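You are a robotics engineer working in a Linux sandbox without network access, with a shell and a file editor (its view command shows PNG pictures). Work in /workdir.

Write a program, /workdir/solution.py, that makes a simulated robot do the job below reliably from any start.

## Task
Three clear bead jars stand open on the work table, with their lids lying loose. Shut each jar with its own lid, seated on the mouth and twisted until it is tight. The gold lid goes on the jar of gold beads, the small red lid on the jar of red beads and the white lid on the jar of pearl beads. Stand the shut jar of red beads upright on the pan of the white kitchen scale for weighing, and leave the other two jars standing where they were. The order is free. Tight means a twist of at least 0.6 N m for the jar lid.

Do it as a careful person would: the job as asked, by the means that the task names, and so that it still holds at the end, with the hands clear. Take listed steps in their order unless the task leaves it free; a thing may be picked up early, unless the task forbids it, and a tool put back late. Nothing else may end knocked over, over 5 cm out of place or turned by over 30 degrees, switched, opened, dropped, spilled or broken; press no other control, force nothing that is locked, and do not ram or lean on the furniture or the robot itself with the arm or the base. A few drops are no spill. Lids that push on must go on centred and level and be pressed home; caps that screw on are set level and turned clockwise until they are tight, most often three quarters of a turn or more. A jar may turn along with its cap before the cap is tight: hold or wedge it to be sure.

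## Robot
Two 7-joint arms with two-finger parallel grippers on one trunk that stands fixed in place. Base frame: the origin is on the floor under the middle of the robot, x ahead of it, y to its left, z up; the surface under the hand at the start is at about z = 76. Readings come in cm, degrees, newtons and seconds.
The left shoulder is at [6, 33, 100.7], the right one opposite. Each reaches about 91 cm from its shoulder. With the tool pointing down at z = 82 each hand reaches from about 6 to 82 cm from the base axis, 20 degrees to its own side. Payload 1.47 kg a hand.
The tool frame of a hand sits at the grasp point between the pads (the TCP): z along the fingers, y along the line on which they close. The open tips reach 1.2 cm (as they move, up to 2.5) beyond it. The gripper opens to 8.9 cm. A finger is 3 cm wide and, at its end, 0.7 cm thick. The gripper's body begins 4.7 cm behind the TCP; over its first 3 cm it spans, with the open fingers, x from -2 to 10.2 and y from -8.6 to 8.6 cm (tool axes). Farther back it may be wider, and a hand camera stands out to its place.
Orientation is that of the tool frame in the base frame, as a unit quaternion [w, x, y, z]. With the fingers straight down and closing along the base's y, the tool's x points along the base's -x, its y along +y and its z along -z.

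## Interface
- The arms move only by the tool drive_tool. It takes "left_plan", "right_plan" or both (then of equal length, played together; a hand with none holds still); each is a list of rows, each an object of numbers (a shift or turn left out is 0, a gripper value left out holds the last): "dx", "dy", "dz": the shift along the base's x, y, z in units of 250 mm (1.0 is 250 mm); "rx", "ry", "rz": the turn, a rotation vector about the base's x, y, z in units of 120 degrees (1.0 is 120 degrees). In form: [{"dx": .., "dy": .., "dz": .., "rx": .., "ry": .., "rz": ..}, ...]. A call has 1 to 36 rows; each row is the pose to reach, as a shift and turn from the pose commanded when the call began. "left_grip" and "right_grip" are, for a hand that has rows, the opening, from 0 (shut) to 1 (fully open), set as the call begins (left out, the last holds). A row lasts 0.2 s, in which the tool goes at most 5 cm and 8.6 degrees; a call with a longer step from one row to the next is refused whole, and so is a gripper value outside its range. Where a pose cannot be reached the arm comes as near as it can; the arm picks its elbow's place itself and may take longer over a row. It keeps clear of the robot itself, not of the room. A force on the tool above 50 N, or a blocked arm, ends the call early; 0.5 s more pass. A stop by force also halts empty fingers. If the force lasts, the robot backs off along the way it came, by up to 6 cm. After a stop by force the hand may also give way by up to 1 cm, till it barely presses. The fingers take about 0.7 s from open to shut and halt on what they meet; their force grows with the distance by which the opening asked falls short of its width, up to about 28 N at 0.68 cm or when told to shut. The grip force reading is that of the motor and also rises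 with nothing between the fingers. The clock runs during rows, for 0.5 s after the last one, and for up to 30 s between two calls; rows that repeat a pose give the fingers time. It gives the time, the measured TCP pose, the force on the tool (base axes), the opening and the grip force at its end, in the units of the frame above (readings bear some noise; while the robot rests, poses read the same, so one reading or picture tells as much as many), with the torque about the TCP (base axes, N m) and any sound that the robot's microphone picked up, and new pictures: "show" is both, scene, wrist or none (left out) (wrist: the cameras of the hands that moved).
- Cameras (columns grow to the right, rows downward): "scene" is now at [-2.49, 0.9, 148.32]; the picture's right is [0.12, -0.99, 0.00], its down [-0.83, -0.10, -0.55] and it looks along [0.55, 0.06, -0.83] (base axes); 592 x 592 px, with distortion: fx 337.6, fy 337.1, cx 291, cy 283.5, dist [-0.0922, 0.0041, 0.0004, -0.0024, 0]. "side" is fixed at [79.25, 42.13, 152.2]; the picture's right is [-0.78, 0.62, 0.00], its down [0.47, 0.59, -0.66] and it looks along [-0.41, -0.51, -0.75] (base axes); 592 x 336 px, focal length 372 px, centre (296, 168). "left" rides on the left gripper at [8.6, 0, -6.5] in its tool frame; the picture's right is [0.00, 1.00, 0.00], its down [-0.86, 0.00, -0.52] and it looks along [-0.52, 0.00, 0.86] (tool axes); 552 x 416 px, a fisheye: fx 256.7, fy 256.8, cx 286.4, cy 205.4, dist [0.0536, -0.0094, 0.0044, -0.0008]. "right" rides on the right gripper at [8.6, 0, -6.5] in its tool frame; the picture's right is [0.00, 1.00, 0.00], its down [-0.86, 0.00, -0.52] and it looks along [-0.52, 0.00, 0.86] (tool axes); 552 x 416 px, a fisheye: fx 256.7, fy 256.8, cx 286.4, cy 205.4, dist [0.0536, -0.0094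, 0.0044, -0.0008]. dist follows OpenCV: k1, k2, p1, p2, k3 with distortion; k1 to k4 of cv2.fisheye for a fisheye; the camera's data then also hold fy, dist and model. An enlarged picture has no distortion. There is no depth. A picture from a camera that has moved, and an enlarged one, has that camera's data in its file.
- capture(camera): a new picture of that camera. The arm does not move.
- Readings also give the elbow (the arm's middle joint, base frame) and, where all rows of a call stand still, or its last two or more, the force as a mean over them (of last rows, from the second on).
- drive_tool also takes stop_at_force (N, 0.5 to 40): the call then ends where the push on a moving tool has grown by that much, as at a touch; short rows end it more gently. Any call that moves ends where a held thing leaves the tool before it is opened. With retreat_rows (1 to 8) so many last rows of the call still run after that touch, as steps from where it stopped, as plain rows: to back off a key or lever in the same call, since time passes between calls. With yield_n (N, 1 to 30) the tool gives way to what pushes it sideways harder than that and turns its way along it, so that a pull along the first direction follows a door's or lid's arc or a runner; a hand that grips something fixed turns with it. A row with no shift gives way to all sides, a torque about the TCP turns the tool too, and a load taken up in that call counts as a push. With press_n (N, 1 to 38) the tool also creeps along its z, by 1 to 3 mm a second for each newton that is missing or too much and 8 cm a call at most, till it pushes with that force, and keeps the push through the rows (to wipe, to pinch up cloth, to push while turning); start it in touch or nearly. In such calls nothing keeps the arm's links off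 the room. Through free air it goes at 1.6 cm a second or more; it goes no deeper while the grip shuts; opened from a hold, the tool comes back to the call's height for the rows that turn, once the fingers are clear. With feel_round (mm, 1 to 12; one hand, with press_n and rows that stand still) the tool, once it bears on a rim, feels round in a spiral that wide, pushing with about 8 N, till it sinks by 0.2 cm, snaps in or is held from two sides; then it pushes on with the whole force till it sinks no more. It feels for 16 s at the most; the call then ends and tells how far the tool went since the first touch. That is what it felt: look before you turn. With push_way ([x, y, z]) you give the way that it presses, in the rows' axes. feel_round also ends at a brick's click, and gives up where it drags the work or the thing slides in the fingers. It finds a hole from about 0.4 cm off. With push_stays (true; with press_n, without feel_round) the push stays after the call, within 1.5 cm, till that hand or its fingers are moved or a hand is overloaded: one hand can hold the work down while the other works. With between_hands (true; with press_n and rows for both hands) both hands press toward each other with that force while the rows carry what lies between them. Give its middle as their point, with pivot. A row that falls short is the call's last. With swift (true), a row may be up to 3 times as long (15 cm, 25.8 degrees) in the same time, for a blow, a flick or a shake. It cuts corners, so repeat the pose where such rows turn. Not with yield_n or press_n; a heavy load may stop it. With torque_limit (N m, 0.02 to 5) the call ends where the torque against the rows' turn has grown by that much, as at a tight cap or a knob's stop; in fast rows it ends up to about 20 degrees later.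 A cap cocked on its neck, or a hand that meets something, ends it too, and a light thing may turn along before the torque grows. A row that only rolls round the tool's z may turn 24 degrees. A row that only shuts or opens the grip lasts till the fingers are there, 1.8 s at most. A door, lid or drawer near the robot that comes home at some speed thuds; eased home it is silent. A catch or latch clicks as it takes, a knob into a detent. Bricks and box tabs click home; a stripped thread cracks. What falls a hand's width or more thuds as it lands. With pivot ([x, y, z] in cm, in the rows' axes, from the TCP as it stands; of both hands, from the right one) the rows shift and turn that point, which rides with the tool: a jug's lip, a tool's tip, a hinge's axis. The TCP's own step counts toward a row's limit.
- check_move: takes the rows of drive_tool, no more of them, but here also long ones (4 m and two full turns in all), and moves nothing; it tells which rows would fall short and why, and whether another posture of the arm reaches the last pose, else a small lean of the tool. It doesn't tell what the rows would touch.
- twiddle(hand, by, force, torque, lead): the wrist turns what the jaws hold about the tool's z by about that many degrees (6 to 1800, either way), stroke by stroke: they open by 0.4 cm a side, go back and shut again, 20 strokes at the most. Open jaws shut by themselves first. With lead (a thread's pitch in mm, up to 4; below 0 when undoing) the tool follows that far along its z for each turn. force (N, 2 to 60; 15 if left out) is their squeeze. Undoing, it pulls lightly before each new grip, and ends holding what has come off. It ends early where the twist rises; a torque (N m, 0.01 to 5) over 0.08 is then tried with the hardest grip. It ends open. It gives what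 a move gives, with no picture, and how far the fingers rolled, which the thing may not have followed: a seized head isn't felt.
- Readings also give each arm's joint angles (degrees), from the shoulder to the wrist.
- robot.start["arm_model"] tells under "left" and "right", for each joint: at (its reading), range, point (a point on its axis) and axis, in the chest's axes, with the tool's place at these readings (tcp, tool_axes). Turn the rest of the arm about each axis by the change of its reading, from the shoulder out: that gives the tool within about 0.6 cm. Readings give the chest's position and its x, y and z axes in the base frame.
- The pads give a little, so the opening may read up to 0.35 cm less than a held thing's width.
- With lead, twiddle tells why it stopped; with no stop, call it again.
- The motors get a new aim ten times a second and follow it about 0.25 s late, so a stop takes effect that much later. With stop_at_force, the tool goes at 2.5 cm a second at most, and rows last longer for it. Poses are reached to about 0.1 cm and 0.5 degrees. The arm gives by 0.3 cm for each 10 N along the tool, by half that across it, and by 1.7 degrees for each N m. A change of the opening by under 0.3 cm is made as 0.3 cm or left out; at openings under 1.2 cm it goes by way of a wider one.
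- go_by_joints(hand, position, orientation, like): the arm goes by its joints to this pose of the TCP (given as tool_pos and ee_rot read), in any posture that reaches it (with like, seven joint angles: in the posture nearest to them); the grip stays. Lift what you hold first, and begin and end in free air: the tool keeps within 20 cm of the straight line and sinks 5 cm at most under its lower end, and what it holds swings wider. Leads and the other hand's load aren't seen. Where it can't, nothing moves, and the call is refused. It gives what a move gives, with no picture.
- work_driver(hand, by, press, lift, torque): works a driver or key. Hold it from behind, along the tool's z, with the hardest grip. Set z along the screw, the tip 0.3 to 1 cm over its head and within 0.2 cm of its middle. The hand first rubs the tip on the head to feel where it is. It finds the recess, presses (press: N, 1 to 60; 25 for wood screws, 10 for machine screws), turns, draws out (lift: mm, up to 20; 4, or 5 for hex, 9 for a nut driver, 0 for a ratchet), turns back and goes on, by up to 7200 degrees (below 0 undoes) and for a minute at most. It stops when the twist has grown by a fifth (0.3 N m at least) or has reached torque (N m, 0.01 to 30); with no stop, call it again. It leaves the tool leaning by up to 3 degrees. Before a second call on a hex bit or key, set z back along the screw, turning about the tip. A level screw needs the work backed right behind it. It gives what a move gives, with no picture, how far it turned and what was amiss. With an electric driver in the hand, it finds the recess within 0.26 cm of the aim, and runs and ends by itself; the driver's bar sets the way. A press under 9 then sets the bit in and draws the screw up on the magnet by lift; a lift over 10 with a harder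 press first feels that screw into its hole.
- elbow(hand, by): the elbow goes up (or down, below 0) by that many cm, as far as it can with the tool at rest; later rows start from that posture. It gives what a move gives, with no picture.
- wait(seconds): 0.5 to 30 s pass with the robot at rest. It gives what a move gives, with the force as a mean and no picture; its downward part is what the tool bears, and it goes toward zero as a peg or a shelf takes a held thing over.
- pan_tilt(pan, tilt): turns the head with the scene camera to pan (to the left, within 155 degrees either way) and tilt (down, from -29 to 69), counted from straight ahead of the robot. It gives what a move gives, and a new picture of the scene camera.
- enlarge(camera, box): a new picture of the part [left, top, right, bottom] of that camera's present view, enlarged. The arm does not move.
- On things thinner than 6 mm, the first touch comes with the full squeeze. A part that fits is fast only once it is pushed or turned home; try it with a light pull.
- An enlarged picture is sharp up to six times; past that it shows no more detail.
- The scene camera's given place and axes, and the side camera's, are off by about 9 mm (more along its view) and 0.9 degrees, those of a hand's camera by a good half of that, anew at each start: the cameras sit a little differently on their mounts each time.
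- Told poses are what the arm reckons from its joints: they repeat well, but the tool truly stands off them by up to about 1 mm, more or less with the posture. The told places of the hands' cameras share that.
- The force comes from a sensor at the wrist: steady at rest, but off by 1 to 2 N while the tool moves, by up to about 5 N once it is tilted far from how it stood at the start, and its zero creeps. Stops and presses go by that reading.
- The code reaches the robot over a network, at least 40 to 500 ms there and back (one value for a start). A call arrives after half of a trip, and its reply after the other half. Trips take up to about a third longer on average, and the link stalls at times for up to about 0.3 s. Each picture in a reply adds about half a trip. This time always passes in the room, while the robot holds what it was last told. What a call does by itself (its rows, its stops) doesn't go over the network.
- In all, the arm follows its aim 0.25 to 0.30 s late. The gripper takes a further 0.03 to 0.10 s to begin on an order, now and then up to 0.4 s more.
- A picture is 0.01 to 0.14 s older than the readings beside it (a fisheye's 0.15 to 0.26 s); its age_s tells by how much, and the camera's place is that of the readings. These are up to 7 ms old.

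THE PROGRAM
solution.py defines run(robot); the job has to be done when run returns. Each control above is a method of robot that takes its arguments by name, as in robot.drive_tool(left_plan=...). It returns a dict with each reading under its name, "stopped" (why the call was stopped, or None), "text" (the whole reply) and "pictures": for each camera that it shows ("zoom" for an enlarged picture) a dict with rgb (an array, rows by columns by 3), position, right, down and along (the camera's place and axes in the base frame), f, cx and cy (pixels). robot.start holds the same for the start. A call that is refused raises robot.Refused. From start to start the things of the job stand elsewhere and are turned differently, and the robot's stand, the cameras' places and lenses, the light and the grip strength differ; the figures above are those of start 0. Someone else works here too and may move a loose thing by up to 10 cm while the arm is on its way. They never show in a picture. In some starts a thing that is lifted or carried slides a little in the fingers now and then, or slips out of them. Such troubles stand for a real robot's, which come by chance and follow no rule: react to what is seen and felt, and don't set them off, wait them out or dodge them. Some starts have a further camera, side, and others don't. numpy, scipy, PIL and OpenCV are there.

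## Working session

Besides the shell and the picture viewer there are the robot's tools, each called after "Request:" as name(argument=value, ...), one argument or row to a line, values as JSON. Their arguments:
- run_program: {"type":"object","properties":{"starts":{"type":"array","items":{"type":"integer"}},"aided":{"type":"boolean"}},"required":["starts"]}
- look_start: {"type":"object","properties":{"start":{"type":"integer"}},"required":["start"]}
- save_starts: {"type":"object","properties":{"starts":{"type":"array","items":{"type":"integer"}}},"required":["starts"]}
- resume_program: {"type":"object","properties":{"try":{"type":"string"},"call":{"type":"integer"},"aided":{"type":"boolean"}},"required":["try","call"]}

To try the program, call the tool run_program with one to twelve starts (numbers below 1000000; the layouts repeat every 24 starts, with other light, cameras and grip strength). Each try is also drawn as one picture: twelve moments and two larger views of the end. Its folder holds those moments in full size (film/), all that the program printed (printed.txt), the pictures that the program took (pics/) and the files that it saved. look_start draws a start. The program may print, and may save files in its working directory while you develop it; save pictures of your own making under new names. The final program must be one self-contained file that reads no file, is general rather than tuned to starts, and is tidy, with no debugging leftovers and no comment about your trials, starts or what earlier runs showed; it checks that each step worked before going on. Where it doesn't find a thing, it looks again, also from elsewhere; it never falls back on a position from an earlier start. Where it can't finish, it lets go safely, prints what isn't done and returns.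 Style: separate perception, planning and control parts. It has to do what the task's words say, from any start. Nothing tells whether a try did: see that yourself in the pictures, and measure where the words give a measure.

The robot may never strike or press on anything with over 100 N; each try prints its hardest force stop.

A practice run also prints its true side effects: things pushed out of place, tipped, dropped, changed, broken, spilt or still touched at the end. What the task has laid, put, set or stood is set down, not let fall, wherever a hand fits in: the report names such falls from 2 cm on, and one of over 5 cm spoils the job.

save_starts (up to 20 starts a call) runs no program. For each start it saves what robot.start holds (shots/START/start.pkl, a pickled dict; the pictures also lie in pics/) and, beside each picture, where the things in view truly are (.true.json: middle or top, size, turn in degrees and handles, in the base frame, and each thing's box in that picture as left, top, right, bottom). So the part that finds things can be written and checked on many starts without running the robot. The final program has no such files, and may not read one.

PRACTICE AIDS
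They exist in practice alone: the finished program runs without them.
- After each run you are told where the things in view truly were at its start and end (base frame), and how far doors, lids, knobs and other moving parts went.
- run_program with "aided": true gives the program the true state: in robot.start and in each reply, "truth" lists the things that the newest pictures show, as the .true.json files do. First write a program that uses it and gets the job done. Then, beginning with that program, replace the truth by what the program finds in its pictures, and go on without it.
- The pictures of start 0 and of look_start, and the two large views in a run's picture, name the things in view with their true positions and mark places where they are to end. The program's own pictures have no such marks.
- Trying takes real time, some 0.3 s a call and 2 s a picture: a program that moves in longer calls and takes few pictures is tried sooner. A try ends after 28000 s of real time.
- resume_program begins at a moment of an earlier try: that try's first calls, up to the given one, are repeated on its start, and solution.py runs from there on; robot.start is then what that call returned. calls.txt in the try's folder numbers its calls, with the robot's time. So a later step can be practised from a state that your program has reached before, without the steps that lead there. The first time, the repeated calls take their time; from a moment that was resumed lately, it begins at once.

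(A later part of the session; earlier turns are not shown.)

View /tmp/m114.png

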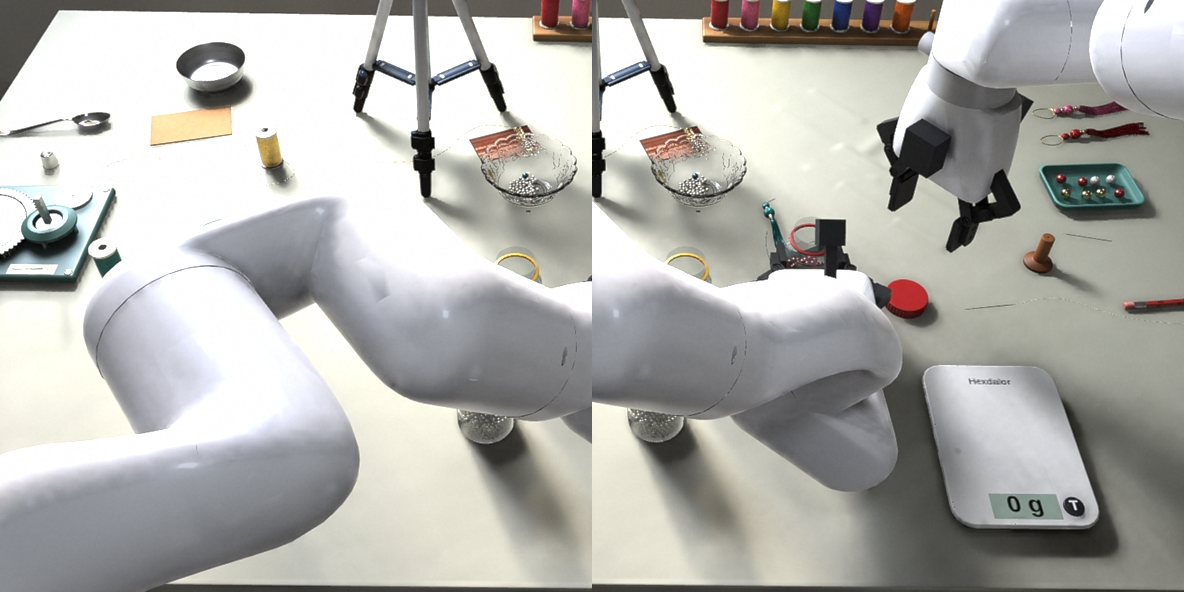

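Request:
run_program(
  starts=[126,127,128,129,130,131,132,133,134,135,136,137],
)

```text
start 126: the program ran to its end; ended at 517 s after 294 calls; force stops 0; side effects: none; picture: runs/032_start126/film.png
truly, at the start (base frame, cm): gold bead jar middle [58.4, 11.9, 80.4], turned 43.0 degrees; red bead jar middle [41.9, -13.2, 80.4], turned 119.0 degrees; pearl bead jar middle [45.2, -4.9, 80.4], turned -79.0 degrees; kitchen scale pan top [45.8, -27.0, 77.8], turned -90.0 degrees; jar lid middle [41.0, 14.0, 76.6], turned -90.0 degrees; jar lid middle [52.0, 26.0, 76.6], turned -90.0 degrees; kitchen scale middle [44.0, -27.0, 76.9], turned -90.0 degrees; kitchen scale tare button middle [37.3, -31.2, 77.9], slid to -0.0 (shut 0.0, open 0.2); teal floss middle [66.1, 37.0, 76.1]; jar lid middle [62.0, -21.0, 76.6], turned -90.0 degrees; front tripod leg middle [83.2, 13.4, 91.9], turned to -0.0 degrees (shut -1.0, open 16.0); upper front lock middle [79.2, 13.2, 83.1], turned to -0.0 degrees (shut 0.0, open 80.0); front leg section middle [81.4, 13.3, 86.7], slid to -0.0 (shut 0.0, open 15.0); front leg foot section middle [80.7, 13.2, 84.6], slid to -0.0 (shut 0.0, open 15.0); lower front lock middle [78.4, 13.1, 80.5], turned to -0.0 degrees (shut 0.0, open 80.0); teal floss reel middle [64.0, 45.5, 78.6], turned -90.0 degrees
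truly, at the end (base frame, cm): gold bead jar middle [58.5, 11.8, 80.4], turned 34.0 degrees; red bead jar middle [45.6, -27.1, 82.2], turned 118.0 degrees; pearl bead jar middle [45.2, -4.8, 80.4], turned -79.0 degrees; kitchen scale pan top [45.8, -27.0, 77.8], turned -90.0 degrees; jar lid middle [45.6, -27.1, 86.3], turned 0.0 degrees; kitchen scale tare button middle [37.3, -31.2, 77.9], slid to -0.0 (shut 0.0, open 0.2); kitchen scale middle [44.0, -27.0, 76.9], turned -90.0 degrees; teal floss reel middle [64.0, 45.5, 78.6], turned -90.0 degrees; beading thread middle [61.1, -42.5, 76.0]; pencil middle [62.5, -53.0, 76.4], turned -84.0 degrees; threaded needle middle [61.5, -30.0, 76.0], turned -82.0 degrees; teal floss middle [66.1, 37.0, 76.1]; needle stand middle [68.0, -37.0, 78.1], turned -90.0 degrees; winder spindle middle [70.0, 54.0, 78.4], turned to 0.0 degrees (shut 0.0, open 360.0)
truly, parts that move: kitchen scale tare button slides from 0 (shut) to 2 (open) mm: -0 at the start, -0 to -0 on the way, -0 at the end; front tripod leg turns from -1 (shut) to 16 (open) degrees: -0 at the start, -0 to -0 on the way, -0 at the end; upper front lock turns from 0 (shut) to 80 (open) degrees: -0 at the start, -0 to -0 on the way, -0 at the end; front leg section slides from 0 (shut) to 150 (open) mm: -0 at the start, -0 to -0 on the way, -0 at the end; front leg foot section slides from 0 (shut) to 150 (open) mm: -0 at the start, -0 to -0 on the way, -0 at the end; lower front lock turns from 0 (shut) to 80 (open) degrees: -0 at the start, -0 to -0 on the way, -0 at the end; winder spindle turns from 0 (shut) to 360 (open) degrees: 0 at the start, 0 to 0 on the way, 0 at the end; front leg brace turns from -2 (shut) to 60 (open) degrees: 0 at the start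, 0 to 0 on the way, 0 at the end
The gold lid is on: turned 281 degrees, to 1.12 N m.
The red lid is on: turned 272 degrees, to 0.74 N m.
The white lid is on: turned 272 degrees, to 0.87 N m.
All three jars are shut, and the red one is on the scale.

start 127: the program ran to its end; ended at 799 s after 420 calls; force stops 0; side effects: none; picture: runs/032_start127/film.png
truly, at the start (base frame, cm): gold bead jar middle [74.3, 25.0, 80.4], turned -81.0 degrees; red bead jar middle [46.3, -2.9, 80.4], turned -62.0 degrees; pearl bead jar middle [66.8, -0.4, 80.4], turned 8.0 degrees; kitchen scale pan top [55.8, -27.0, 77.8], turned -90.0 degrees; kitchen scale tare button middle [47.3, -31.2, 77.9], slid to -0.0 (shut 0.0, open 0.2); kitchen scale middle [54.0, -27.0, 76.9], turned -90.0 degrees; jar lid middle [51.0, 14.0, 76.6], turned -90.0 degrees
truly, at the end (base frame, cm): gold bead jar middle [74.2, 25.0, 80.4], turned -86.0 degrees; red bead jar middle [55.7, -26.8, 82.2], turned -63.0 degrees; pearl bead jar middle [66.7, -0.4, 80.4], turned 7.0 degrees; kitchen scale pan top [55.8, -27.0, 77.8], turned -90.0 degrees; jar lid middle [55.7, -26.8, 86.3], turned 6.0 degrees; kitchen scale tare button middle [47.3, -31.2, 77.9], slid to -0.0 (shut 0.0, open 0.2); kitchen scale middle [54.0, -27.0, 76.9], turned -90.0 degrees; beading thread middle [71.1, -42.5, 76.0]
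truly, parts that move: kitchen scale tare button slides from 0 (shut) to 2 (open) mm: -0 at the start, -0 to -0 on the way, -0 at the end; upper front lock turns from 0 (shut) to 80 (open) degrees: -0 at the start, -0 to -0 on the way, -0 at the end; lower front lock turns from 0 (shut) to 80 (open) degrees: -0 at the start, -0 to -0 on the way, -0 at the end; front leg section slides from 0 (shut) to 150 (open) mm: -0 at the start, -0 to -0 on the way, -0 at the end; front tripod leg turns from -1 (shut) to 16 (open) degrees: -0 at the start, -0 to -0 on the way, -0 at the end; front leg foot section slides from 0 (shut) to 150 (open) mm: -0 at the start, -0 to -0 on the way, -0 at the end; front leg brace turns from -2 (shut) to 60 (open) degrees: 0 at the start, 0 to 0 on the way, 0 at the end; tilt lock knob turns from 0 (shut) to 120 (open) degrees: 0 at the start, 0 to 0 on the way, 0 at the end
The white lid is on: turned 273 degrees, to 0.74 N m.
Looking again, as the right hand has lost what it held.
The red lid is on: turned 274 degrees, to 1.00 N m.
Looking again, as the gold jar has slid in the fingers.
The gold lid is on: turned 280 degrees, to 1.13 N m.
All three jars are shut, and the red one is on the scale.

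start 128: the program ran to its end; ended at 601 s after 364 calls; force stops 0; side effects: none; picture: runs/032_start128/film.png
truly, at the start (base frame, cm): gold bead jar middle [79.6, 17.9, 80.4], turned 149.0 degrees; red bead jar middle [60.2, -1.4, 80.4], turned 101.0 degrees; pearl bead jar middle [48.5, -1.0, 80.4], turned 83.0 degrees; kitchen scale pan top [50.8, -22.0, 77.8], turned -90.0 degrees; kitchen scale tare button middle [42.3, -26.2, 77.9], slid to -0.0 (shut 0.0, open 0.2); kitchen scale middle [49.0, -22.0, 76.9], turned -90.0 degrees; jar lid middle [46.0, 19.0, 76.6], turned -90.0 degrees; jar lid middle [67.0, -16.0, 76.6], turned -90.0 degrees; jar lid middle [57.0, 31.0, 76.6], turned -90.0 degrees; needle stand middle [73.0, -32.0, 78.1], turned -90.0 degrees
truly, at the end (base frame, cm): gold bead jar middle [79.7, 17.8, 80.4], turned 149.0 degrees; red bead jar middle [50.6, -21.8, 82.2], turned 95.0 degrees; pearl bead jar middle [48.5, -1.0, 80.4], turned 82.0 degrees; kitchen scale pan top [50.8, -22.0, 77.8], turned -90.0 degrees; jar lid middle [50.6, -21.8, 86.3], turned -6.0 degrees; kitchen scale tare button middle [42.3, -26.2, 77.9], slid to -0.0 (shut 0.0, open 0.2); kitchen scale middle [49.0, -22.0, 76.9], turned -90.0 degrees; teal floss reel middle [69.0, 50.5, 78.6], turned -90.0 degrees; pencil middle [67.5, -48.0, 76.4], turned -84.0 degrees; beading thread middle [66.1, -37.5, 76.0]
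truly, parts that move: kitchen scale tare button slides from 0 (shut) to 2 (open) mm: -0 at the start, -0 to -0 on the way, -0 at the end; upper front lock turns from 0 (shut) to 80 (open) degrees: -0 at the start, -0 to -0 on the way, -0 at the end; lower front lock turns from 0 (shut) to 80 (open) degrees: -0 at the start, -0 to -0 on the way, -0 at the end; front leg section slides from 0 (shut) to 150 (open) mm: -0 at the start, -0 to -0 on the way, -0 at the end; front leg foot section slides from 0 (shut) to 150 (open) mm: -0 at the start, -0 to -0 on the way, -0 at the end; front tripod leg turns from -1 (shut) to 16 (open) degrees: -0 at the start, -0 to -0 on the way, -0 at the end; front leg brace turns from -2 (shut) to 60 (open) degrees: 0 at the start, 0 to 0 on the way, 0 at the end; tilt lock knob turns from 0 (shut) to 120 (open) degrees: 0 at the start, 0 to 0 on the way, 0 at the end
The red lid is on: turned 277 degrees, to 0.75 N m.
The white lid is on: turned 272 degrees, to 0.78 N m.
The gold lid is on: turned 272 degrees, to 1.12 N m.
All three jars are shut, and the red one is on the scale.

start 129: the program ran to its end; ended at 702 s after 368 calls; force stops 0; side effects: none; picture: runs/032_start129/film.png
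truly, at the start (base frame, cm): gold bead jar middle [50.6, 19.1, 80.4], turned -33.0 degrees; red bead jar middle [76.5, -17.4, 80.4], turned 71.0 degrees; pearl bead jar middle [68.4, -5.0, 80.4], turned -128.0 degrees; kitchen scale pan top [60.8, -32.0, 77.8], turned -90.0 degrees; jar lid middle [56.0, 9.0, 76.6], turned -90.0 degrees; kitchen scale tare button middle [52.3, -36.2, 77.9], slid to -0.0 (shut 0.0, open 0.2); jar lid middle [67.0, 21.0, 76.6], turned -90.0 degrees; kitchen scale middle [59.0, -32.0, 76.9], turned -90.0 degrees
truly, at the end (base frame, cm): gold bead jar middle [50.4, 19.2, 80.4], turned -32.0 degrees; red bead jar middle [60.8, -31.9, 82.2], turned 71.0 degrees; pearl bead jar middle [68.3, -4.7, 80.4], turned -135.0 degrees; kitchen scale pan top [60.8, -32.0, 77.8], turned -90.0 degrees; kitchen scale tare button middle [52.3, -36.2, 77.9], slid to -0.0 (shut 0.0, open 0.2); jar lid middle [60.8, -31.9, 86.3], turned 30.0 degrees; jar lid middle [50.4, 19.2, 84.5], turned -1.0 degrees; kitchen scale middle [59.0, -32.0, 76.9], turned -90.0 degrees
truly, parts that move: kitchen scale tare button slides from 0 (shut) to 2 (open) mm: -0 at the start, -0 to -0 on the way, -0 at the end; upper front lock turns from 0 (shut) to 80 (open) degrees: -0 at the start, -0 to -0 on the way, -0 at the end; lower front lock turns from 0 (shut) to 80 (open) degrees: -0 at the start, -0 to -0 on the way, -0 at the end; front leg section slides from 0 (shut) to 150 (open) mm: -0 at the start, -0 to -0 on the way, -0 at the end; front leg foot section slides from 0 (shut) to 150 (open) mm: -0 at the start, -0 to -0 on the way, -0 at the end; front tripod leg turns from -1 (shut) to 16 (open) degrees: -0 at the start, -0 to -0 on the way,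 -0 at the end; winder spindle turns from 0 (shut) to 360 (open) degrees: 0 at the start, 0 to 0 on the way, 0 at the end; front leg brace turns from -2 (shut) to 60 (open) degrees: 0 at the start, 0 to 0 on the way, 0 at the end
The gold lid is on: turned 289 degrees, to 1.26 N m.
The white lid is on: turned 277 degrees, to 0.86 N m.
The red lid is on: turned 272 degrees, to 0.79 N m.
All three jars are shut, and the red one is on the scale.

start 130: the program ran to its end; ended at 646 s after 372 calls; force stops 0; side effects: none; picture: runs/032_start130/film.png
truly, at the start (base frame, cm): gold bead jar middle [59.4, 23.7, 80.4], turned -41.0 degrees; red bead jar middle [77.8, 5.1, 80.4], turned 174.0 degrees; pearl bead jar middle [66.4, 7.5, 80.4], turned -146.0 degrees; kitchen scale pan top [60.8, -27.0, 77.8], turned -90.0 degrees; jar lid middle [56.0, 14.0, 76.6], turned -90.0 degrees; kitchen scale tare button middle [52.3, -31.2, 77.9], slid to -0.0 (shut 0.0, open 0.2); kitchen scale middle [59.0, -27.0, 76.9], turned -90.0 degrees; jar lid middle [67.0, 26.0, 76.6], turned -90.0 degrees
truly, at the end (base frame, cm): gold bead jar middle [59.1, 23.7, 80.4], turned -56.0 degrees; red bead jar middle [60.8, -26.7, 82.2], turned 173.0 degrees; pearl bead jar middle [66.3, 7.5, 80.4], turned -146.0 degrees; kitchen scale pan top [60.8, -27.0, 77.8], turned -90.0 degrees; kitchen scale tare button middle [52.3, -31.2, 77.9], slid to -0.0 (shut 0.0, open 0.2); jar lid middle [60.8, -26.7, 86.3], turned -20.0 degrees; jar lid middle [59.1, 23.7, 84.5], turned -16.0 degrees; kitchen scale middle [59.0, -27.0, 76.9], turned -90.0 degrees
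truly, parts that move: kitchen scale tare button slides from 0 (shut) to 2 (open) mm: -0 at the start, -0 to -0 on the way, -0 at the end; upper front lock turns from 0 (shut) to 80 (open) degrees: -0 at the start, -0 to -0 on the way, -0 at the end; lower front lock turns from 0 (shut) to 80 (open) degrees: -0 at the start, -0 to -0 on the way, -0 at the end; front leg section slides from 0 (shut) to 150 (open) mm: -0 at the start, -0 to -0 on the way, -0 at the end; front leg foot section slides from 0 (shut) to 150 (open) mm: -0 at the start, -0 to -0 on the way, -0 at the end; front tripod leg turns from -1 (shut) to 16 (open) degrees: -0 at the start, -0 to -0 on the way, -0 at the end; front leg brace turns from -2 (shut) to 60 (open) degrees: 0 at the start, 0 to 0 on the way, 0 at the end; winder spindle turns from 0 (shut) to 360 (open) degrees: 0 at the start, 0 to 0 on the way, 0 at the end
The gold lid is on: turned 294 degrees, to 1.11 N m.
The white lid is on: turned 272 degrees, to 0.82 N m.
The red lid is on: turned 284 degrees, to 0.80 N m.
All three jars are shut, and the red one is on the scale.

start 131: the program ran to its end; ended at 789 s after 438 calls; force stops 0; side effects: none; picture: runs/032_start131/film.png
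truly, at the start (base frame, cm): gold bead jar middle [57.9, 25.0, 80.4], turned -62.0 degrees; red bead jar middle [80.9, -9.6, 80.4], turned -143.0 degrees; pearl bead jar middle [66.6, -9.5, 80.4], turned -23.0 degrees; kitchen scale pan top [65.8, -32.0, 77.8], turned -90.0 degrees; kitchen scale tare button middle [57.3, -36.2, 77.9], slid to -0.0 (shut 0.0, open 0.2); kitchen scale middle [64.0, -32.0, 76.9], turned -90.0 degrees; jar lid middle [61.0, 9.0, 76.6], turned -90.0 degrees
truly, at the end (base frame, cm): gold bead jar middle [57.8, 25.1, 80.4], turned -61.0 degrees; red bead jar middle [65.9, -31.9, 82.2], turned -144.0 degrees; pearl bead jar middle [66.5, -9.5, 80.4], turned -24.0 degrees; kitchen scale pan top [65.8, -32.0, 77.8], turned -90.0 degrees; kitchen scale tare button middle [57.3, -36.2, 77.9], slid to -0.0 (shut 0.0, open 0.2); jar lid middle [57.8, 25.1, 84.5], turned 1.0 degrees; jar lid middle [65.9, -31.9, 86.3], turned -31.0 degrees; kitchen scale middle [64.0, -32.0, 76.9], turned -90.0 degrees
truly, parts that move: kitchen scale tare button slides from 0 (shut) to 2 (open) mm: -0 at the start, -0 to -0 on the way, -0 at the end; upper front lock turns from 0 (shut) to 80 (open) degrees: -0 at the start, -0 to -0 on the way, -0 at the end; lower front lock turns from 0 (shut) to 80 (open) degrees: -0 at the start, -0 to -0 on the way, -0 at the end; front leg section slides from 0 (shut) to 150 (open) mm: -0 at the start, -0 to -0 on the way, -0 at the end; front leg foot section slides from 0 (shut) to 150 (open) mm: -0 at the start, -0 to -0 on the way, -0 at the end; front tripod leg turns from -1 (shut) to 16 (open) degrees: -0 at the start, -0 to -0 on the way, -0 at the end; winder spindle turns from 0 (shut) to 360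 (open) degrees: 0 at the start, 0 to 0 on the way, 0 at the end; front leg brace turns from -2 (shut) to 60 (open) degrees: 0 at the start, 0 to 0 on the way, 0 at the end
The gold lid is on: turned 276 degrees, to 1.12 N m.
The white lid is on: turned 273 degrees, to 0.91 N m.
The red lid is on: turned 272 degrees, to 0.83 N m.
All three jars are shut, and the red one is on the scale.

start 132: the program ran to its end; ended at 709 s after 364 calls; force stops 0; side effects: none; picture: runs/032_start132/film.png
truly, at the start (base frame, cm): gold bead jar middle [71.1, 9.7, 80.4], turned -142.0 degrees; red bead jar middle [72.9, -5.2, 80.4], turned -108.0 degrees; pearl bead jar middle [55.6, -4.8, 80.4], turned 173.0 degrees; kitchen scale pan top [50.8, -32.0, 77.8], turned -90.0 degrees; jar lid middle [46.0, 9.0, 76.6], turned -90.0 degrees; kitchen scale tare button middle [42.3, -36.2, 77.9], slid to -0.0 (shut 0.0, open 0.2); kitchen scale middle [49.0, -32.0, 76.9], turned -90.0 degrees; jar lid middle [57.0, 21.0, 76.6], turned -90.0 degrees
truly, at the end (base frame, cm): gold bead jar middle [71.0, 9.8, 80.4], turned -156.0 degrees; red bead jar middle [50.8, -31.8, 82.2], turned -107.0 degrees; pearl bead jar middle [55.7, -4.8, 80.4], turned 171.0 degrees; kitchen scale pan top [50.8, -32.0, 77.8], turned -90.0 degrees; jar lid middle [50.8, -31.8, 86.3], turned 0.0 degrees; kitchen scale tare button middle [42.3, -36.2, 77.9], slid to -0.0 (shut 0.0, open 0.2); kitchen scale middle [49.0, -32.0, 76.9], turned -90.0 degrees; beading thread middle [66.1, -47.5, 76.0]; teal floss reel middle [69.0, 40.5, 78.6], turned -90.0 degrees; threaded needle middle [66.5, -35.0, 76.0], turned -82.0 degrees; pencil middle [67.5, -58.0, 76.4],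 turned -84.0 degrees
truly, parts that move: kitchen scale tare button slides from 0 (shut) to 2 (open) mm: -0 at the start, -0 to -0 on the way, -0 at the end; upper front lock turns from 0 (shut) to 80 (open) degrees: -0 at the start, -0 to -0 on the way, -0 at the end; lower front lock turns from 0 (shut) to 80 (open) degrees: -0 at the start, -0 to -0 on the way, -0 at the end; front leg section slides from 0 (shut) to 150 (open) mm: -0 at the start, -0 to -0 on the way, -0 at the end; front leg foot section slides from 0 (shut) to 150 (open) mm: -0 at the start, -0 to -0 on the way, -0 at the end; front tripod leg turns from -1 (shut) to 16 (open) degrees: -0 at the start, -0 to -0 on the way, -0 at the end; front leg brace turns from -2 (shut) to 60 (open) degrees: 0 at the start, 0 to 0 on the way, 0 at the end; pan head turns from 0 (shut) to 90 (open) degrees: -0 at the start, -0 to -0 on the way, -0 at the end
The white lid is on: turned 274 degrees, to 0.86 N m.
The gold lid is on: turned 290 degrees, to 1.12 N m.
The red lid is on: turned 273 degrees, to 0.93 N m.
All three jars are shut, and the red one is on the scale.

start 133: the program ran to its end; ended at 717 s after 384 calls; force stops 0; side effects: none; picture: runs/032_start133/film.png
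truly, at the start (base frame, cm): gold bead jar middle [49.4, 15.9, 80.4], turned -60.0 degrees; red bead jar middle [81.7, -11.4, 80.5], turned 21.0 degrees; pearl bead jar middle [63.9, 8.3, 80.4], turned -153.0 degrees; kitchen scale pan top [55.8, -17.0, 77.8], turned -90.0 degrees; jar lid middle [51.0, 24.0, 76.6], turned -90.0 degrees; kitchen scale tare button middle [47.3, -21.2, 77.9], slid to -0.0 (shut 0.0, open 0.2); kitchen scale middle [54.0, -17.0, 76.9], turned -90.0 degrees; jar lid middle [62.0, 36.0, 76.6], turned -90.0 degrees
truly, at the end (base frame, cm): gold bead jar middle [49.4, 15.9, 80.4], turned -60.0 degrees; red bead jar middle [55.7, -16.7, 82.2], turned 19.0 degrees; pearl bead jar middle [64.0, 8.3, 80.4], turned -154.0 degrees; kitchen scale pan top [55.8, -17.0, 77.8], turned -90.0 degrees; kitchen scale tare button middle [47.3, -21.2, 77.9], slid to -0.0 (shut 0.0, open 0.2); jar lid middle [49.4, 15.9, 84.5], turned -21.0 degrees; jar lid middle [55.7, -16.7, 86.3], turned 18.0 degrees; kitchen scale middle [54.0, -17.0, 76.9], turned -90.0 degrees
truly, parts that move: kitchen scale tare button slides from 0 (shut) to 2 (open) mm: -0 at the start, -0 to -0 on the way, -0 at the end; upper front lock turns from 0 (shut) to 80 (open) degrees: -0 at the start, -0 to -0 on the way, -0 at the end; front leg section slides from 0 (shut) to 150 (open) mm: -0 at the start, -0 to -0 on the way, -0 at the end; front tripod leg turns from -1 (shut) to 16 (open) degrees: -0 at the start, -0 to -0 on the way, -0 at the end; lower front lock turns from 0 (shut) to 80 (open) degrees: -0 at the start, -0 to -0 on the way, -0 at the end; front leg foot section slides from 0 (shut) to 150 (open) mm: -0 at the start, -0 to -0 on the way,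 -0 at the end; winder spindle turns from 0 (shut) to 360 (open) degrees: 0 at the start, 0 to 0 on the way, 0 at the end
The white lid is on: turned 272 degrees, to 0.78 N m.
The gold lid is on: turned 278 degrees, to 1.17 N m.
The red lid is on: turned 273 degrees, to 0.76 N m.
All three jars are shut, and the red one is on the scale.

start 134: the program ran to its end; ended at 676 s after 314 calls; force stops 0; side effects: none; picture: runs/032_start134/film.png
truly, at the start (base frame, cm): gold bead jar middle [67.3, 6.1, 80.4], turned 154.0 degrees; red bead jar middle [49.6, -9.5, 80.4], turned 35.0 degrees; pearl bead jar middle [55.8, 2.5, 80.4], turned -10.0 degrees; kitchen scale pan top [55.8, -22.0, 77.8], turned -90.0 degrees; jar lid middle [51.0, 19.0, 76.6], turned -90.0 degrees; kitchen scale tare button middle [47.3, -26.2, 77.9], slid to -0.0 (shut 0.0, open 0.2); kitchen scale middle [54.0, -22.0, 76.9], turned -90.0 degrees; jar lid middle [62.0, 31.0, 76.6], turned -90.0 degrees; jar lid middle [72.0, -16.0, 76.6], turned -90.0 degrees
truly, at the end (base frame, cm): gold bead jar middle [67.4, 6.1, 80.4], turned 153.0 degrees; red bead jar middle [55.9, -22.0, 82.2], turned 35.0 degrees; pearl bead jar middle [55.8, 2.5, 80.4], turned -10.0 degrees; kitchen scale pan top [55.8, -22.0, 77.8], turned -90.0 degrees; kitchen scale tare button middle [47.3, -26.2, 77.9], slid to -0.0 (shut 0.0, open 0.2); jar lid middle [55.9, -22.0, 86.3], turned 0.0 degrees; kitchen scale middle [54.0, -22.0, 76.9], turned -90.0 degrees
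truly, parts that move: kitchen scale tare button slides from 0 (shut) to 2 (open) mm: -0 at the start, -0 to -0 on the way, -0 at the end; upper front lock turns from 0 (shut) to 80 (open) degrees: -0 at the start, -0 to -0 on the way, -0 at the end; lower front lock turns from 0 (shut) to 80 (open) degrees: -0 at the start, -0 to -0 on the way, -0 at the end; front leg section slides from 0 (shut) to 150 (open) mm: -0 at the start, -0 to -0 on the way, -0 at the end; front tripod leg turns from -1 (shut) to 16 (open) degrees: -0 at the start, -0 to -0 on the way, -0 at the end; front leg foot section slides from 0 (shut) to 150 (open) mm: -0 at the start, -0 to -0 on the way, -0 at the end; front leg brace turns from -2 (shut) to 60 (open) degrees: 0 at the start, 0 to 0 on the way, 0 at the end
The white lid is on: turned 272 degrees, to 0.95 N m.
The gold lid is on: turned 283 degrees, to 1.12 N m.
The red lid is on: turned 271 degrees, to 0.74 N m.
All three jars are shut, and the red one is on the scale.

start 135: the program ran to its end; ended at 725 s after 359 calls; force stops 0; side effects: none; picture: runs/032_start135/film.png
truly, at the start (base frame, cm): gold bead jar middle [64.2, 0.9, 80.4], turned -36.0 degrees; red bead jar middle [77.4, -18.2, 80.4], turned 97.0 degrees; pearl bead jar middle [67.0, -9.5, 80.4], turned -102.0 degrees; kitchen scale pan top [60.8, -32.0, 77.8], turned -90.0 degrees; jar lid middle [56.0, 9.0, 76.6], turned -90.0 degrees; jar lid middle [67.0, 21.0, 76.6], turned -90.0 degrees; kitchen scale tare button middle [52.3, -36.2, 77.9], slid to -0.0 (shut 0.0, open 0.2); kitchen scale middle [59.0, -32.0, 76.9], turned -90.0 degrees
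truly, at the end (base frame, cm): gold bead jar middle [63.9, 1.0, 80.4], turned -46.0 degrees; red bead jar middle [60.7, -32.1, 82.2], turned 96.0 degrees; pearl bead jar middle [67.0, -9.5, 80.4], turned -104.0 degrees; kitchen scale pan top [60.8, -32.0, 77.8], turned -90.0 degrees; jar lid middle [60.7, -32.1, 86.3], turned -56.0 degrees; kitchen scale tare button middle [52.3, -36.2, 77.9], slid to -0.0 (shut 0.0, open 0.2); kitchen scale middle [59.0, -32.0, 76.9], turned -90.0 degrees
truly, parts that move: kitchen scale tare button slides from 0 (shut) to 2 (open) mm: -0 at the start, -0 to -0 on the way, -0 at the end; upper front lock turns from 0 (shut) to 80 (open) degrees: -0 at the start, -0 to -0 on the way, -0 at the end; lower front lock turns from 0 (shut) to 80 (open) degrees: -0 at the start, -0 to -0 on the way, -0 at the end; front leg section slides from 0 (shut) to 150 (open) mm: -0 at the start, -0 to -0 on the way, -0 at the end; front leg foot section slides from 0 (shut) to 150 (open) mm: -0 at the start, -0 to -0 on the way, -0 at the end; front tripod leg turns from -1 (shut) to 16 (open) degrees: -0 at the start, -0 to -0 on the way, -0 at the end; winder spindle turns from 0 (shut) to 360 (open) degrees: 0 at the start, 0 to 0 on the way, 0 at the end
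The white lid is on: turned 273 degrees, to 0.79 N m.
The gold lid is on: turned 287 degrees, to 1.12 N m.
The red lid is on: turned 272 degrees, to 0.75 N m.
All three jars are shut, and the red one is on the scale.

start 136: the program ran to its end; ended at 799 s after 486 calls; force stops 0; side effects: none; picture: runs/032_start136/film.png
truly, at the start (base frame, cm): gold bead jar middle [81.2, 15.6, 80.4], turned 7.0 degrees; red bead jar middle [53.7, -14.2, 80.4], turned 106.0 degrees; pearl bead jar middle [74.9, -3.7, 80.4], turned -16.0 degrees; kitchen scale pan top [65.8, -32.0, 77.8], turned -90.0 degrees; jar lid middle [61.0, 9.0, 76.6], turned -90.0 degrees; jar lid middle [72.0, 21.0, 76.6], turned -90.0 degrees
truly, at the end (base frame, cm): gold bead jar middle [81.3, 15.5, 80.4], turned 5.0 degrees; red bead jar middle [65.8, -31.9, 82.2], turned 104.0 degrees; pearl bead jar middle [74.9, -3.8, 80.4], turned -17.0 degrees; kitchen scale pan top [65.8, -32.0, 77.8], turned -90.0 degrees; kitchen scale tare button middle [57.3, -36.2, 77.9], slid to -0.0 (shut 0.0, open 0.2); jar lid middle [65.8, -31.9, 86.3], turned -22.0 degrees; kitchen scale middle [64.0, -32.0, 76.9], turned -90.0 degrees
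truly, parts that move: kitchen scale tare button slides from 0 (shut) to 2 (open) mm: -0 at the start, -0 to -0 on the way, -0 at the end; upper front lock turns from 0 (shut) to 80 (open) degrees: -0 at the start, -0 to -0 on the way, -0 at the end; lower front lock turns from 0 (shut) to 80 (open) degrees: -0 at the start, -0 to -0 on the way, -0 at the end; front leg section slides from 0 (shut) to 150 (open) mm: -0 at the start, -0 to -0 on the way, -0 at the end; front leg foot section slides from 0 (shut) to 150 (open) mm: -0 at the start, -0 to -0 on the way, -0 at the end; front tripod leg turns from -1 (shut) to 16 (open) degrees: -0 at the start, -0 to -0 on the way, -0 at the end; tilt lock knob turns from 0 (shut) to 120 (open) degrees: 0 at the start, 0 to 0 on the way, 0 at the end; pan head turns from 0 (shut) to 90 (open) degrees: -0 at the start, -0 to -0 on the way, -0 at the end
The red lid is on: turned 285 degrees, to 0.92 N m.
The gold lid is on: turned 273 degrees, to 1.13 N m.
The white lid is on: turned 272 degrees, to 0.72 N m.
All three jars are shut, and the red one is on the scale.

start 137: the program ran to its end; ended at 792 s after 421 calls; force stops 0; side effects: none; picture: runs/032_start137/film.png
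truly, at the start (base frame, cm): gold bead jar middle [67.6, 15.8, 80.4], turned 155.0 degrees; red bead jar middle [70.2, -12.5, 80.4], turned -63.0 degrees; pearl bead jar middle [60.8, -7.7, 80.4], turned -79.0 degrees; kitchen scale pan top [50.8, -37.0, 77.8], turned -90.0 degrees; kitchen scale middle [49.0, -37.0, 76.9], turned -90.0 degrees; kitchen scale tare button middle [42.3, -41.2, 77.9], slid to -0.0 (shut 0.0, open 0.2); jar lid middle [67.0, -31.0, 76.6], turned -90.0 degrees; jar lid middle [46.0, 4.0, 76.6], turned -90.0 degrees; tassel floss middle [75.2, -20.3, 76.3]; tassel floss middle [75.4, -19.8, 76.3]; tassel floss middle [75.7, -20.6, 76.2]; needle stand middle [73.0, -47.0, 78.1], turned -90.0 degrees
truly, at the end (base frame, cm): gold bead jar middle [67.6, 15.8, 80.4], turned 154.0 degrees; red bead jar middle [51.1, -36.4, 82.2], turned -65.0 degrees; pearl bead jar middle [60.8, -7.7, 80.4], turned -79.0 degrees; kitchen scale pan top [50.8, -37.0, 77.8], turned -90.0 degrees; jar lid middle [51.1, -36.4, 86.3], turned -4.0 degrees; kitchen scale tare button middle [42.3, -41.2, 77.9], slid to -0.0 (shut 0.0, open 0.2); kitchen scale middle [49.0, -37.0, 76.9], turned -90.0 degrees; beading thread middle [66.1, -52.5, 76.0]; threaded needle middle [66.5, -40.0, 76.0], turned -82.0 degrees; teal floss reel middle [69.0, 35.5, 78.6], turned -90.0 degrees; pencil middle [67.5, -63.0, 76.4], turned -84.0 degrees
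truly, parts that move: kitchen scale tare button slides from 0 (shut) to 2 (open) mm: -0 at the start, -0 to -0 on the way, -0 at the end; upper front lock turns from 0 (shut) to 80 (open) degrees: -0 at the start, -0 to -0 on the way, -0 at the end; lower front lock turns from 0 (shut) to 80 (open) degrees: -0 at the start, -0 to -0 on the way, -0 at the end; front leg section slides from 0 (shut) to 150 (open) mm: -0 at the start, -0 to -0 on the way, -0 at the end; front leg foot section slides from 0 (shut) to 150 (open) mm: -0 at the start, -0 to -0 on the way, -0 at the end; front tripod leg turns from -1 (shut) to 16 (open) degrees: -0 at the start, -0 to -0 on the way, -0 at the end; front leg brace turns from -2 (shut) to 60 (open) degrees: 0 at the start, 0 to 0 on the way, 0 at the end; tilt lock knob turns from 0 (shut) to 120 (open) degrees: 0 at the start, 0 to 0 on the way, 0 at the end
The white lid is on: turned 272 degrees, to 0.82 N m.
Looking again, as the red jar has slid in the fingers.
The red lid is on: turned 271 degrees, to 1.04 N m.
Looking again, as the red jar has slid in the fingers.
The gold lid is on: turned 275 degrees, to 1.13 N m.
All three jars are shut, and the red one is on the scale.
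```

```bash
cd /workdir; cmp solution.py runs/032_start137/solution.py && echo "solution.py is the file that was run"; python3 - <<'EOF'
import glob
from PIL import Image, ImageDraw
W=Image.new('RGB',(4*480,3*300))
for i,s in enumerate(range(126,138)):
    f=sorted(glob.glob(f'runs/032_start{s}/pics/*zoom*.png'))[-2:]
    for k,x in enumerate(f):
        W.paste(Image.open(x).convert('RGB').resize((240,300)),((i%4)*480+240*k,(i//4)*300))
    ImageDraw.Draw(W).text(((i%4)*480+4,(i//4)*300+4),str(s),fill=(255,0,0))
W.save('/tmp/ends.png')
EOF
ls runs/032_start127/pics | grep png | sed 's/.png//' | tr '\n' ' '
```

```text
solution.py is the file that was run
000_left 000_right 000_scene 000_side 006_scene 007_zoom 008_zoom 011_left 015_left 020_left 025_right 029_right 033_right 039_right 040_zoom 041_zoom 046_right 050_left 051_zoom 052_zoom 061_right 064_right 065_left 116_right 123_left 124_zoom 125_zoom 130_left 133_right 134_zoom 135_zoom 149_zoom 150_zoom 154_left 157_left 160_left 165_right 168_right 171_right 177_left 178_zoom 179_zoom 183_left 187_right 188_zoom 189_zoom 197_left 200_left 201_right 250_left 257_right 258_zoom 259_zoom 299_right 300_zoom 301_zoom 306_right 307_zoom 308_zoom 314_left 315_zoom 316_zoom 332_zoom 333_zoom 336_left 339_left 342_left 347_right 350_right 353_right 358_right 359_zoom 360_zoom 364_right 367_left 368_zoom 369_zoom 377_right 380_right 381_left 436_right 442_left 443_zoom 444_zoom 459_left 460_zoom 461_zoom 464_zoom 465_zoom 
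```

View /tmp/ends.png

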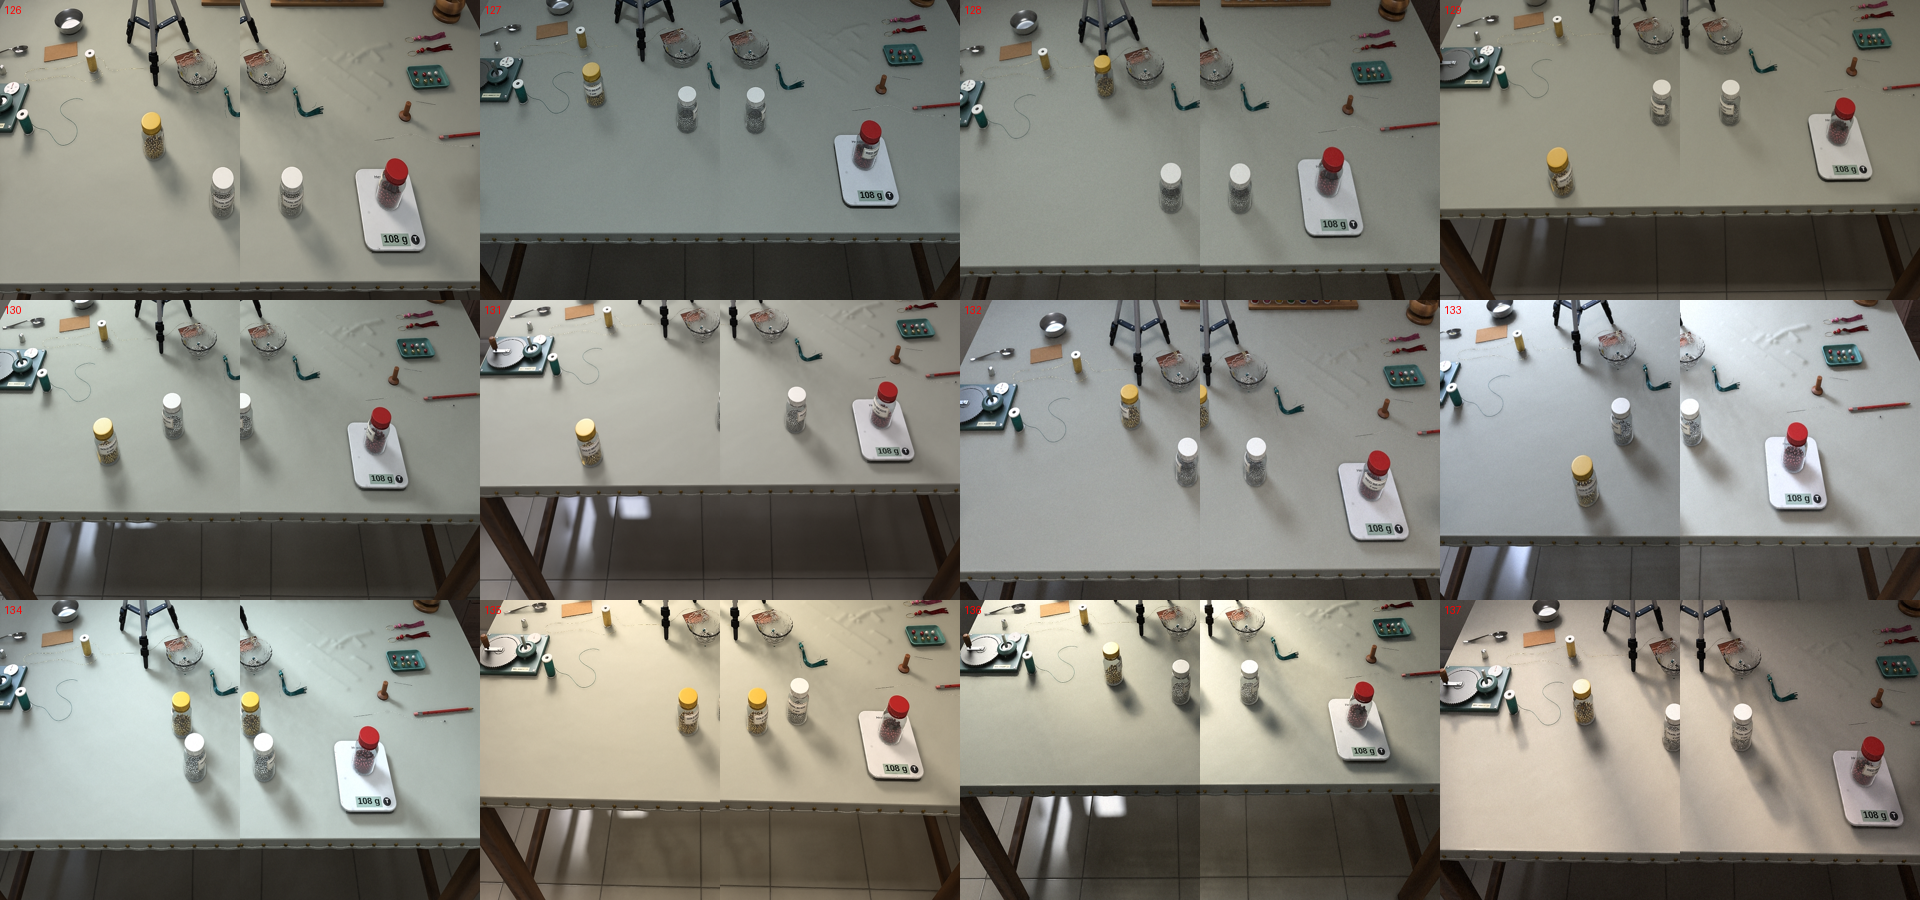

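```bash
cd /workdir; python3 - <<'EOF'
from PIL import Image, ImageDraw
names=('125_zoom','133_right','135_zoom','150_zoom','168_right','187_right')
W=Image.new('RGB',(3*440,2*380))
for k,n in enumerate(names):
    W.paste(Image.open(f'runs/032_start127/pics/{n}.png').convert('RGB').resize((440,380)),(440*(k%3),380*(k//3)))
    ImageDraw.Draw(W).text((440*(k%3)+4,380*(k//3)+4),n,fill=(255,0,0))
W.save('/tmp/m127.png')
EOF
sed -n 128,146p runs/032_start127/calls.txt | tr '\n' ';'
```

```text
128 273.2 s capture;129 277.6 s go_by_joints;130 278.8 s wait;131 279.0 s capture;132 282.7 s go_by_joints;133 283.9 s wait;134 284.2 s capture;135 289.8 s go_by_joints;136 291.6 s go_by_joints;137 292.8 s wait;138 293.1 s capture;139 296.7 s go_by_joints;140 297.9 s wait;141 298.1 s capture;142 301.9 s go_by_joints;143 303.1 s wait;144 303.3 s capture;145 308.9 s go_by_joints;146 325.9 s go_by_joints;
```

View /tmp/m127.png

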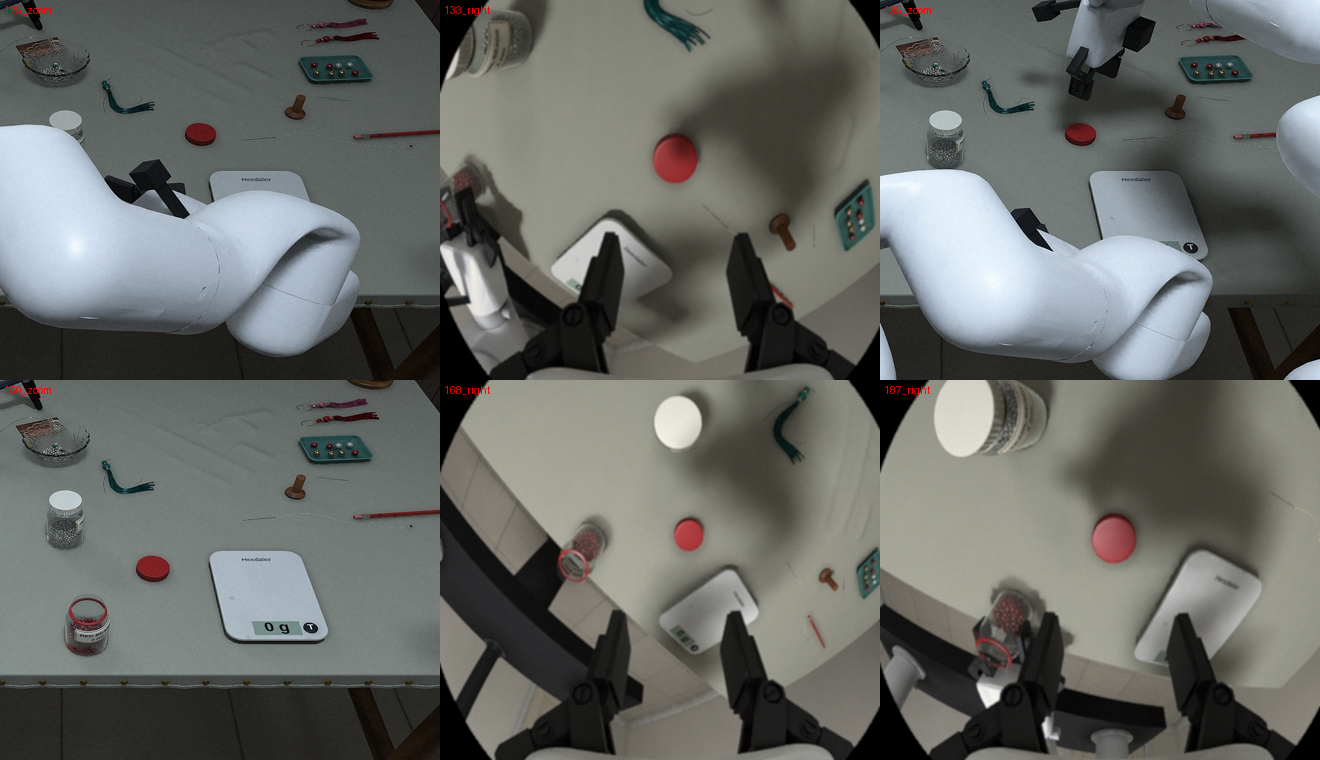

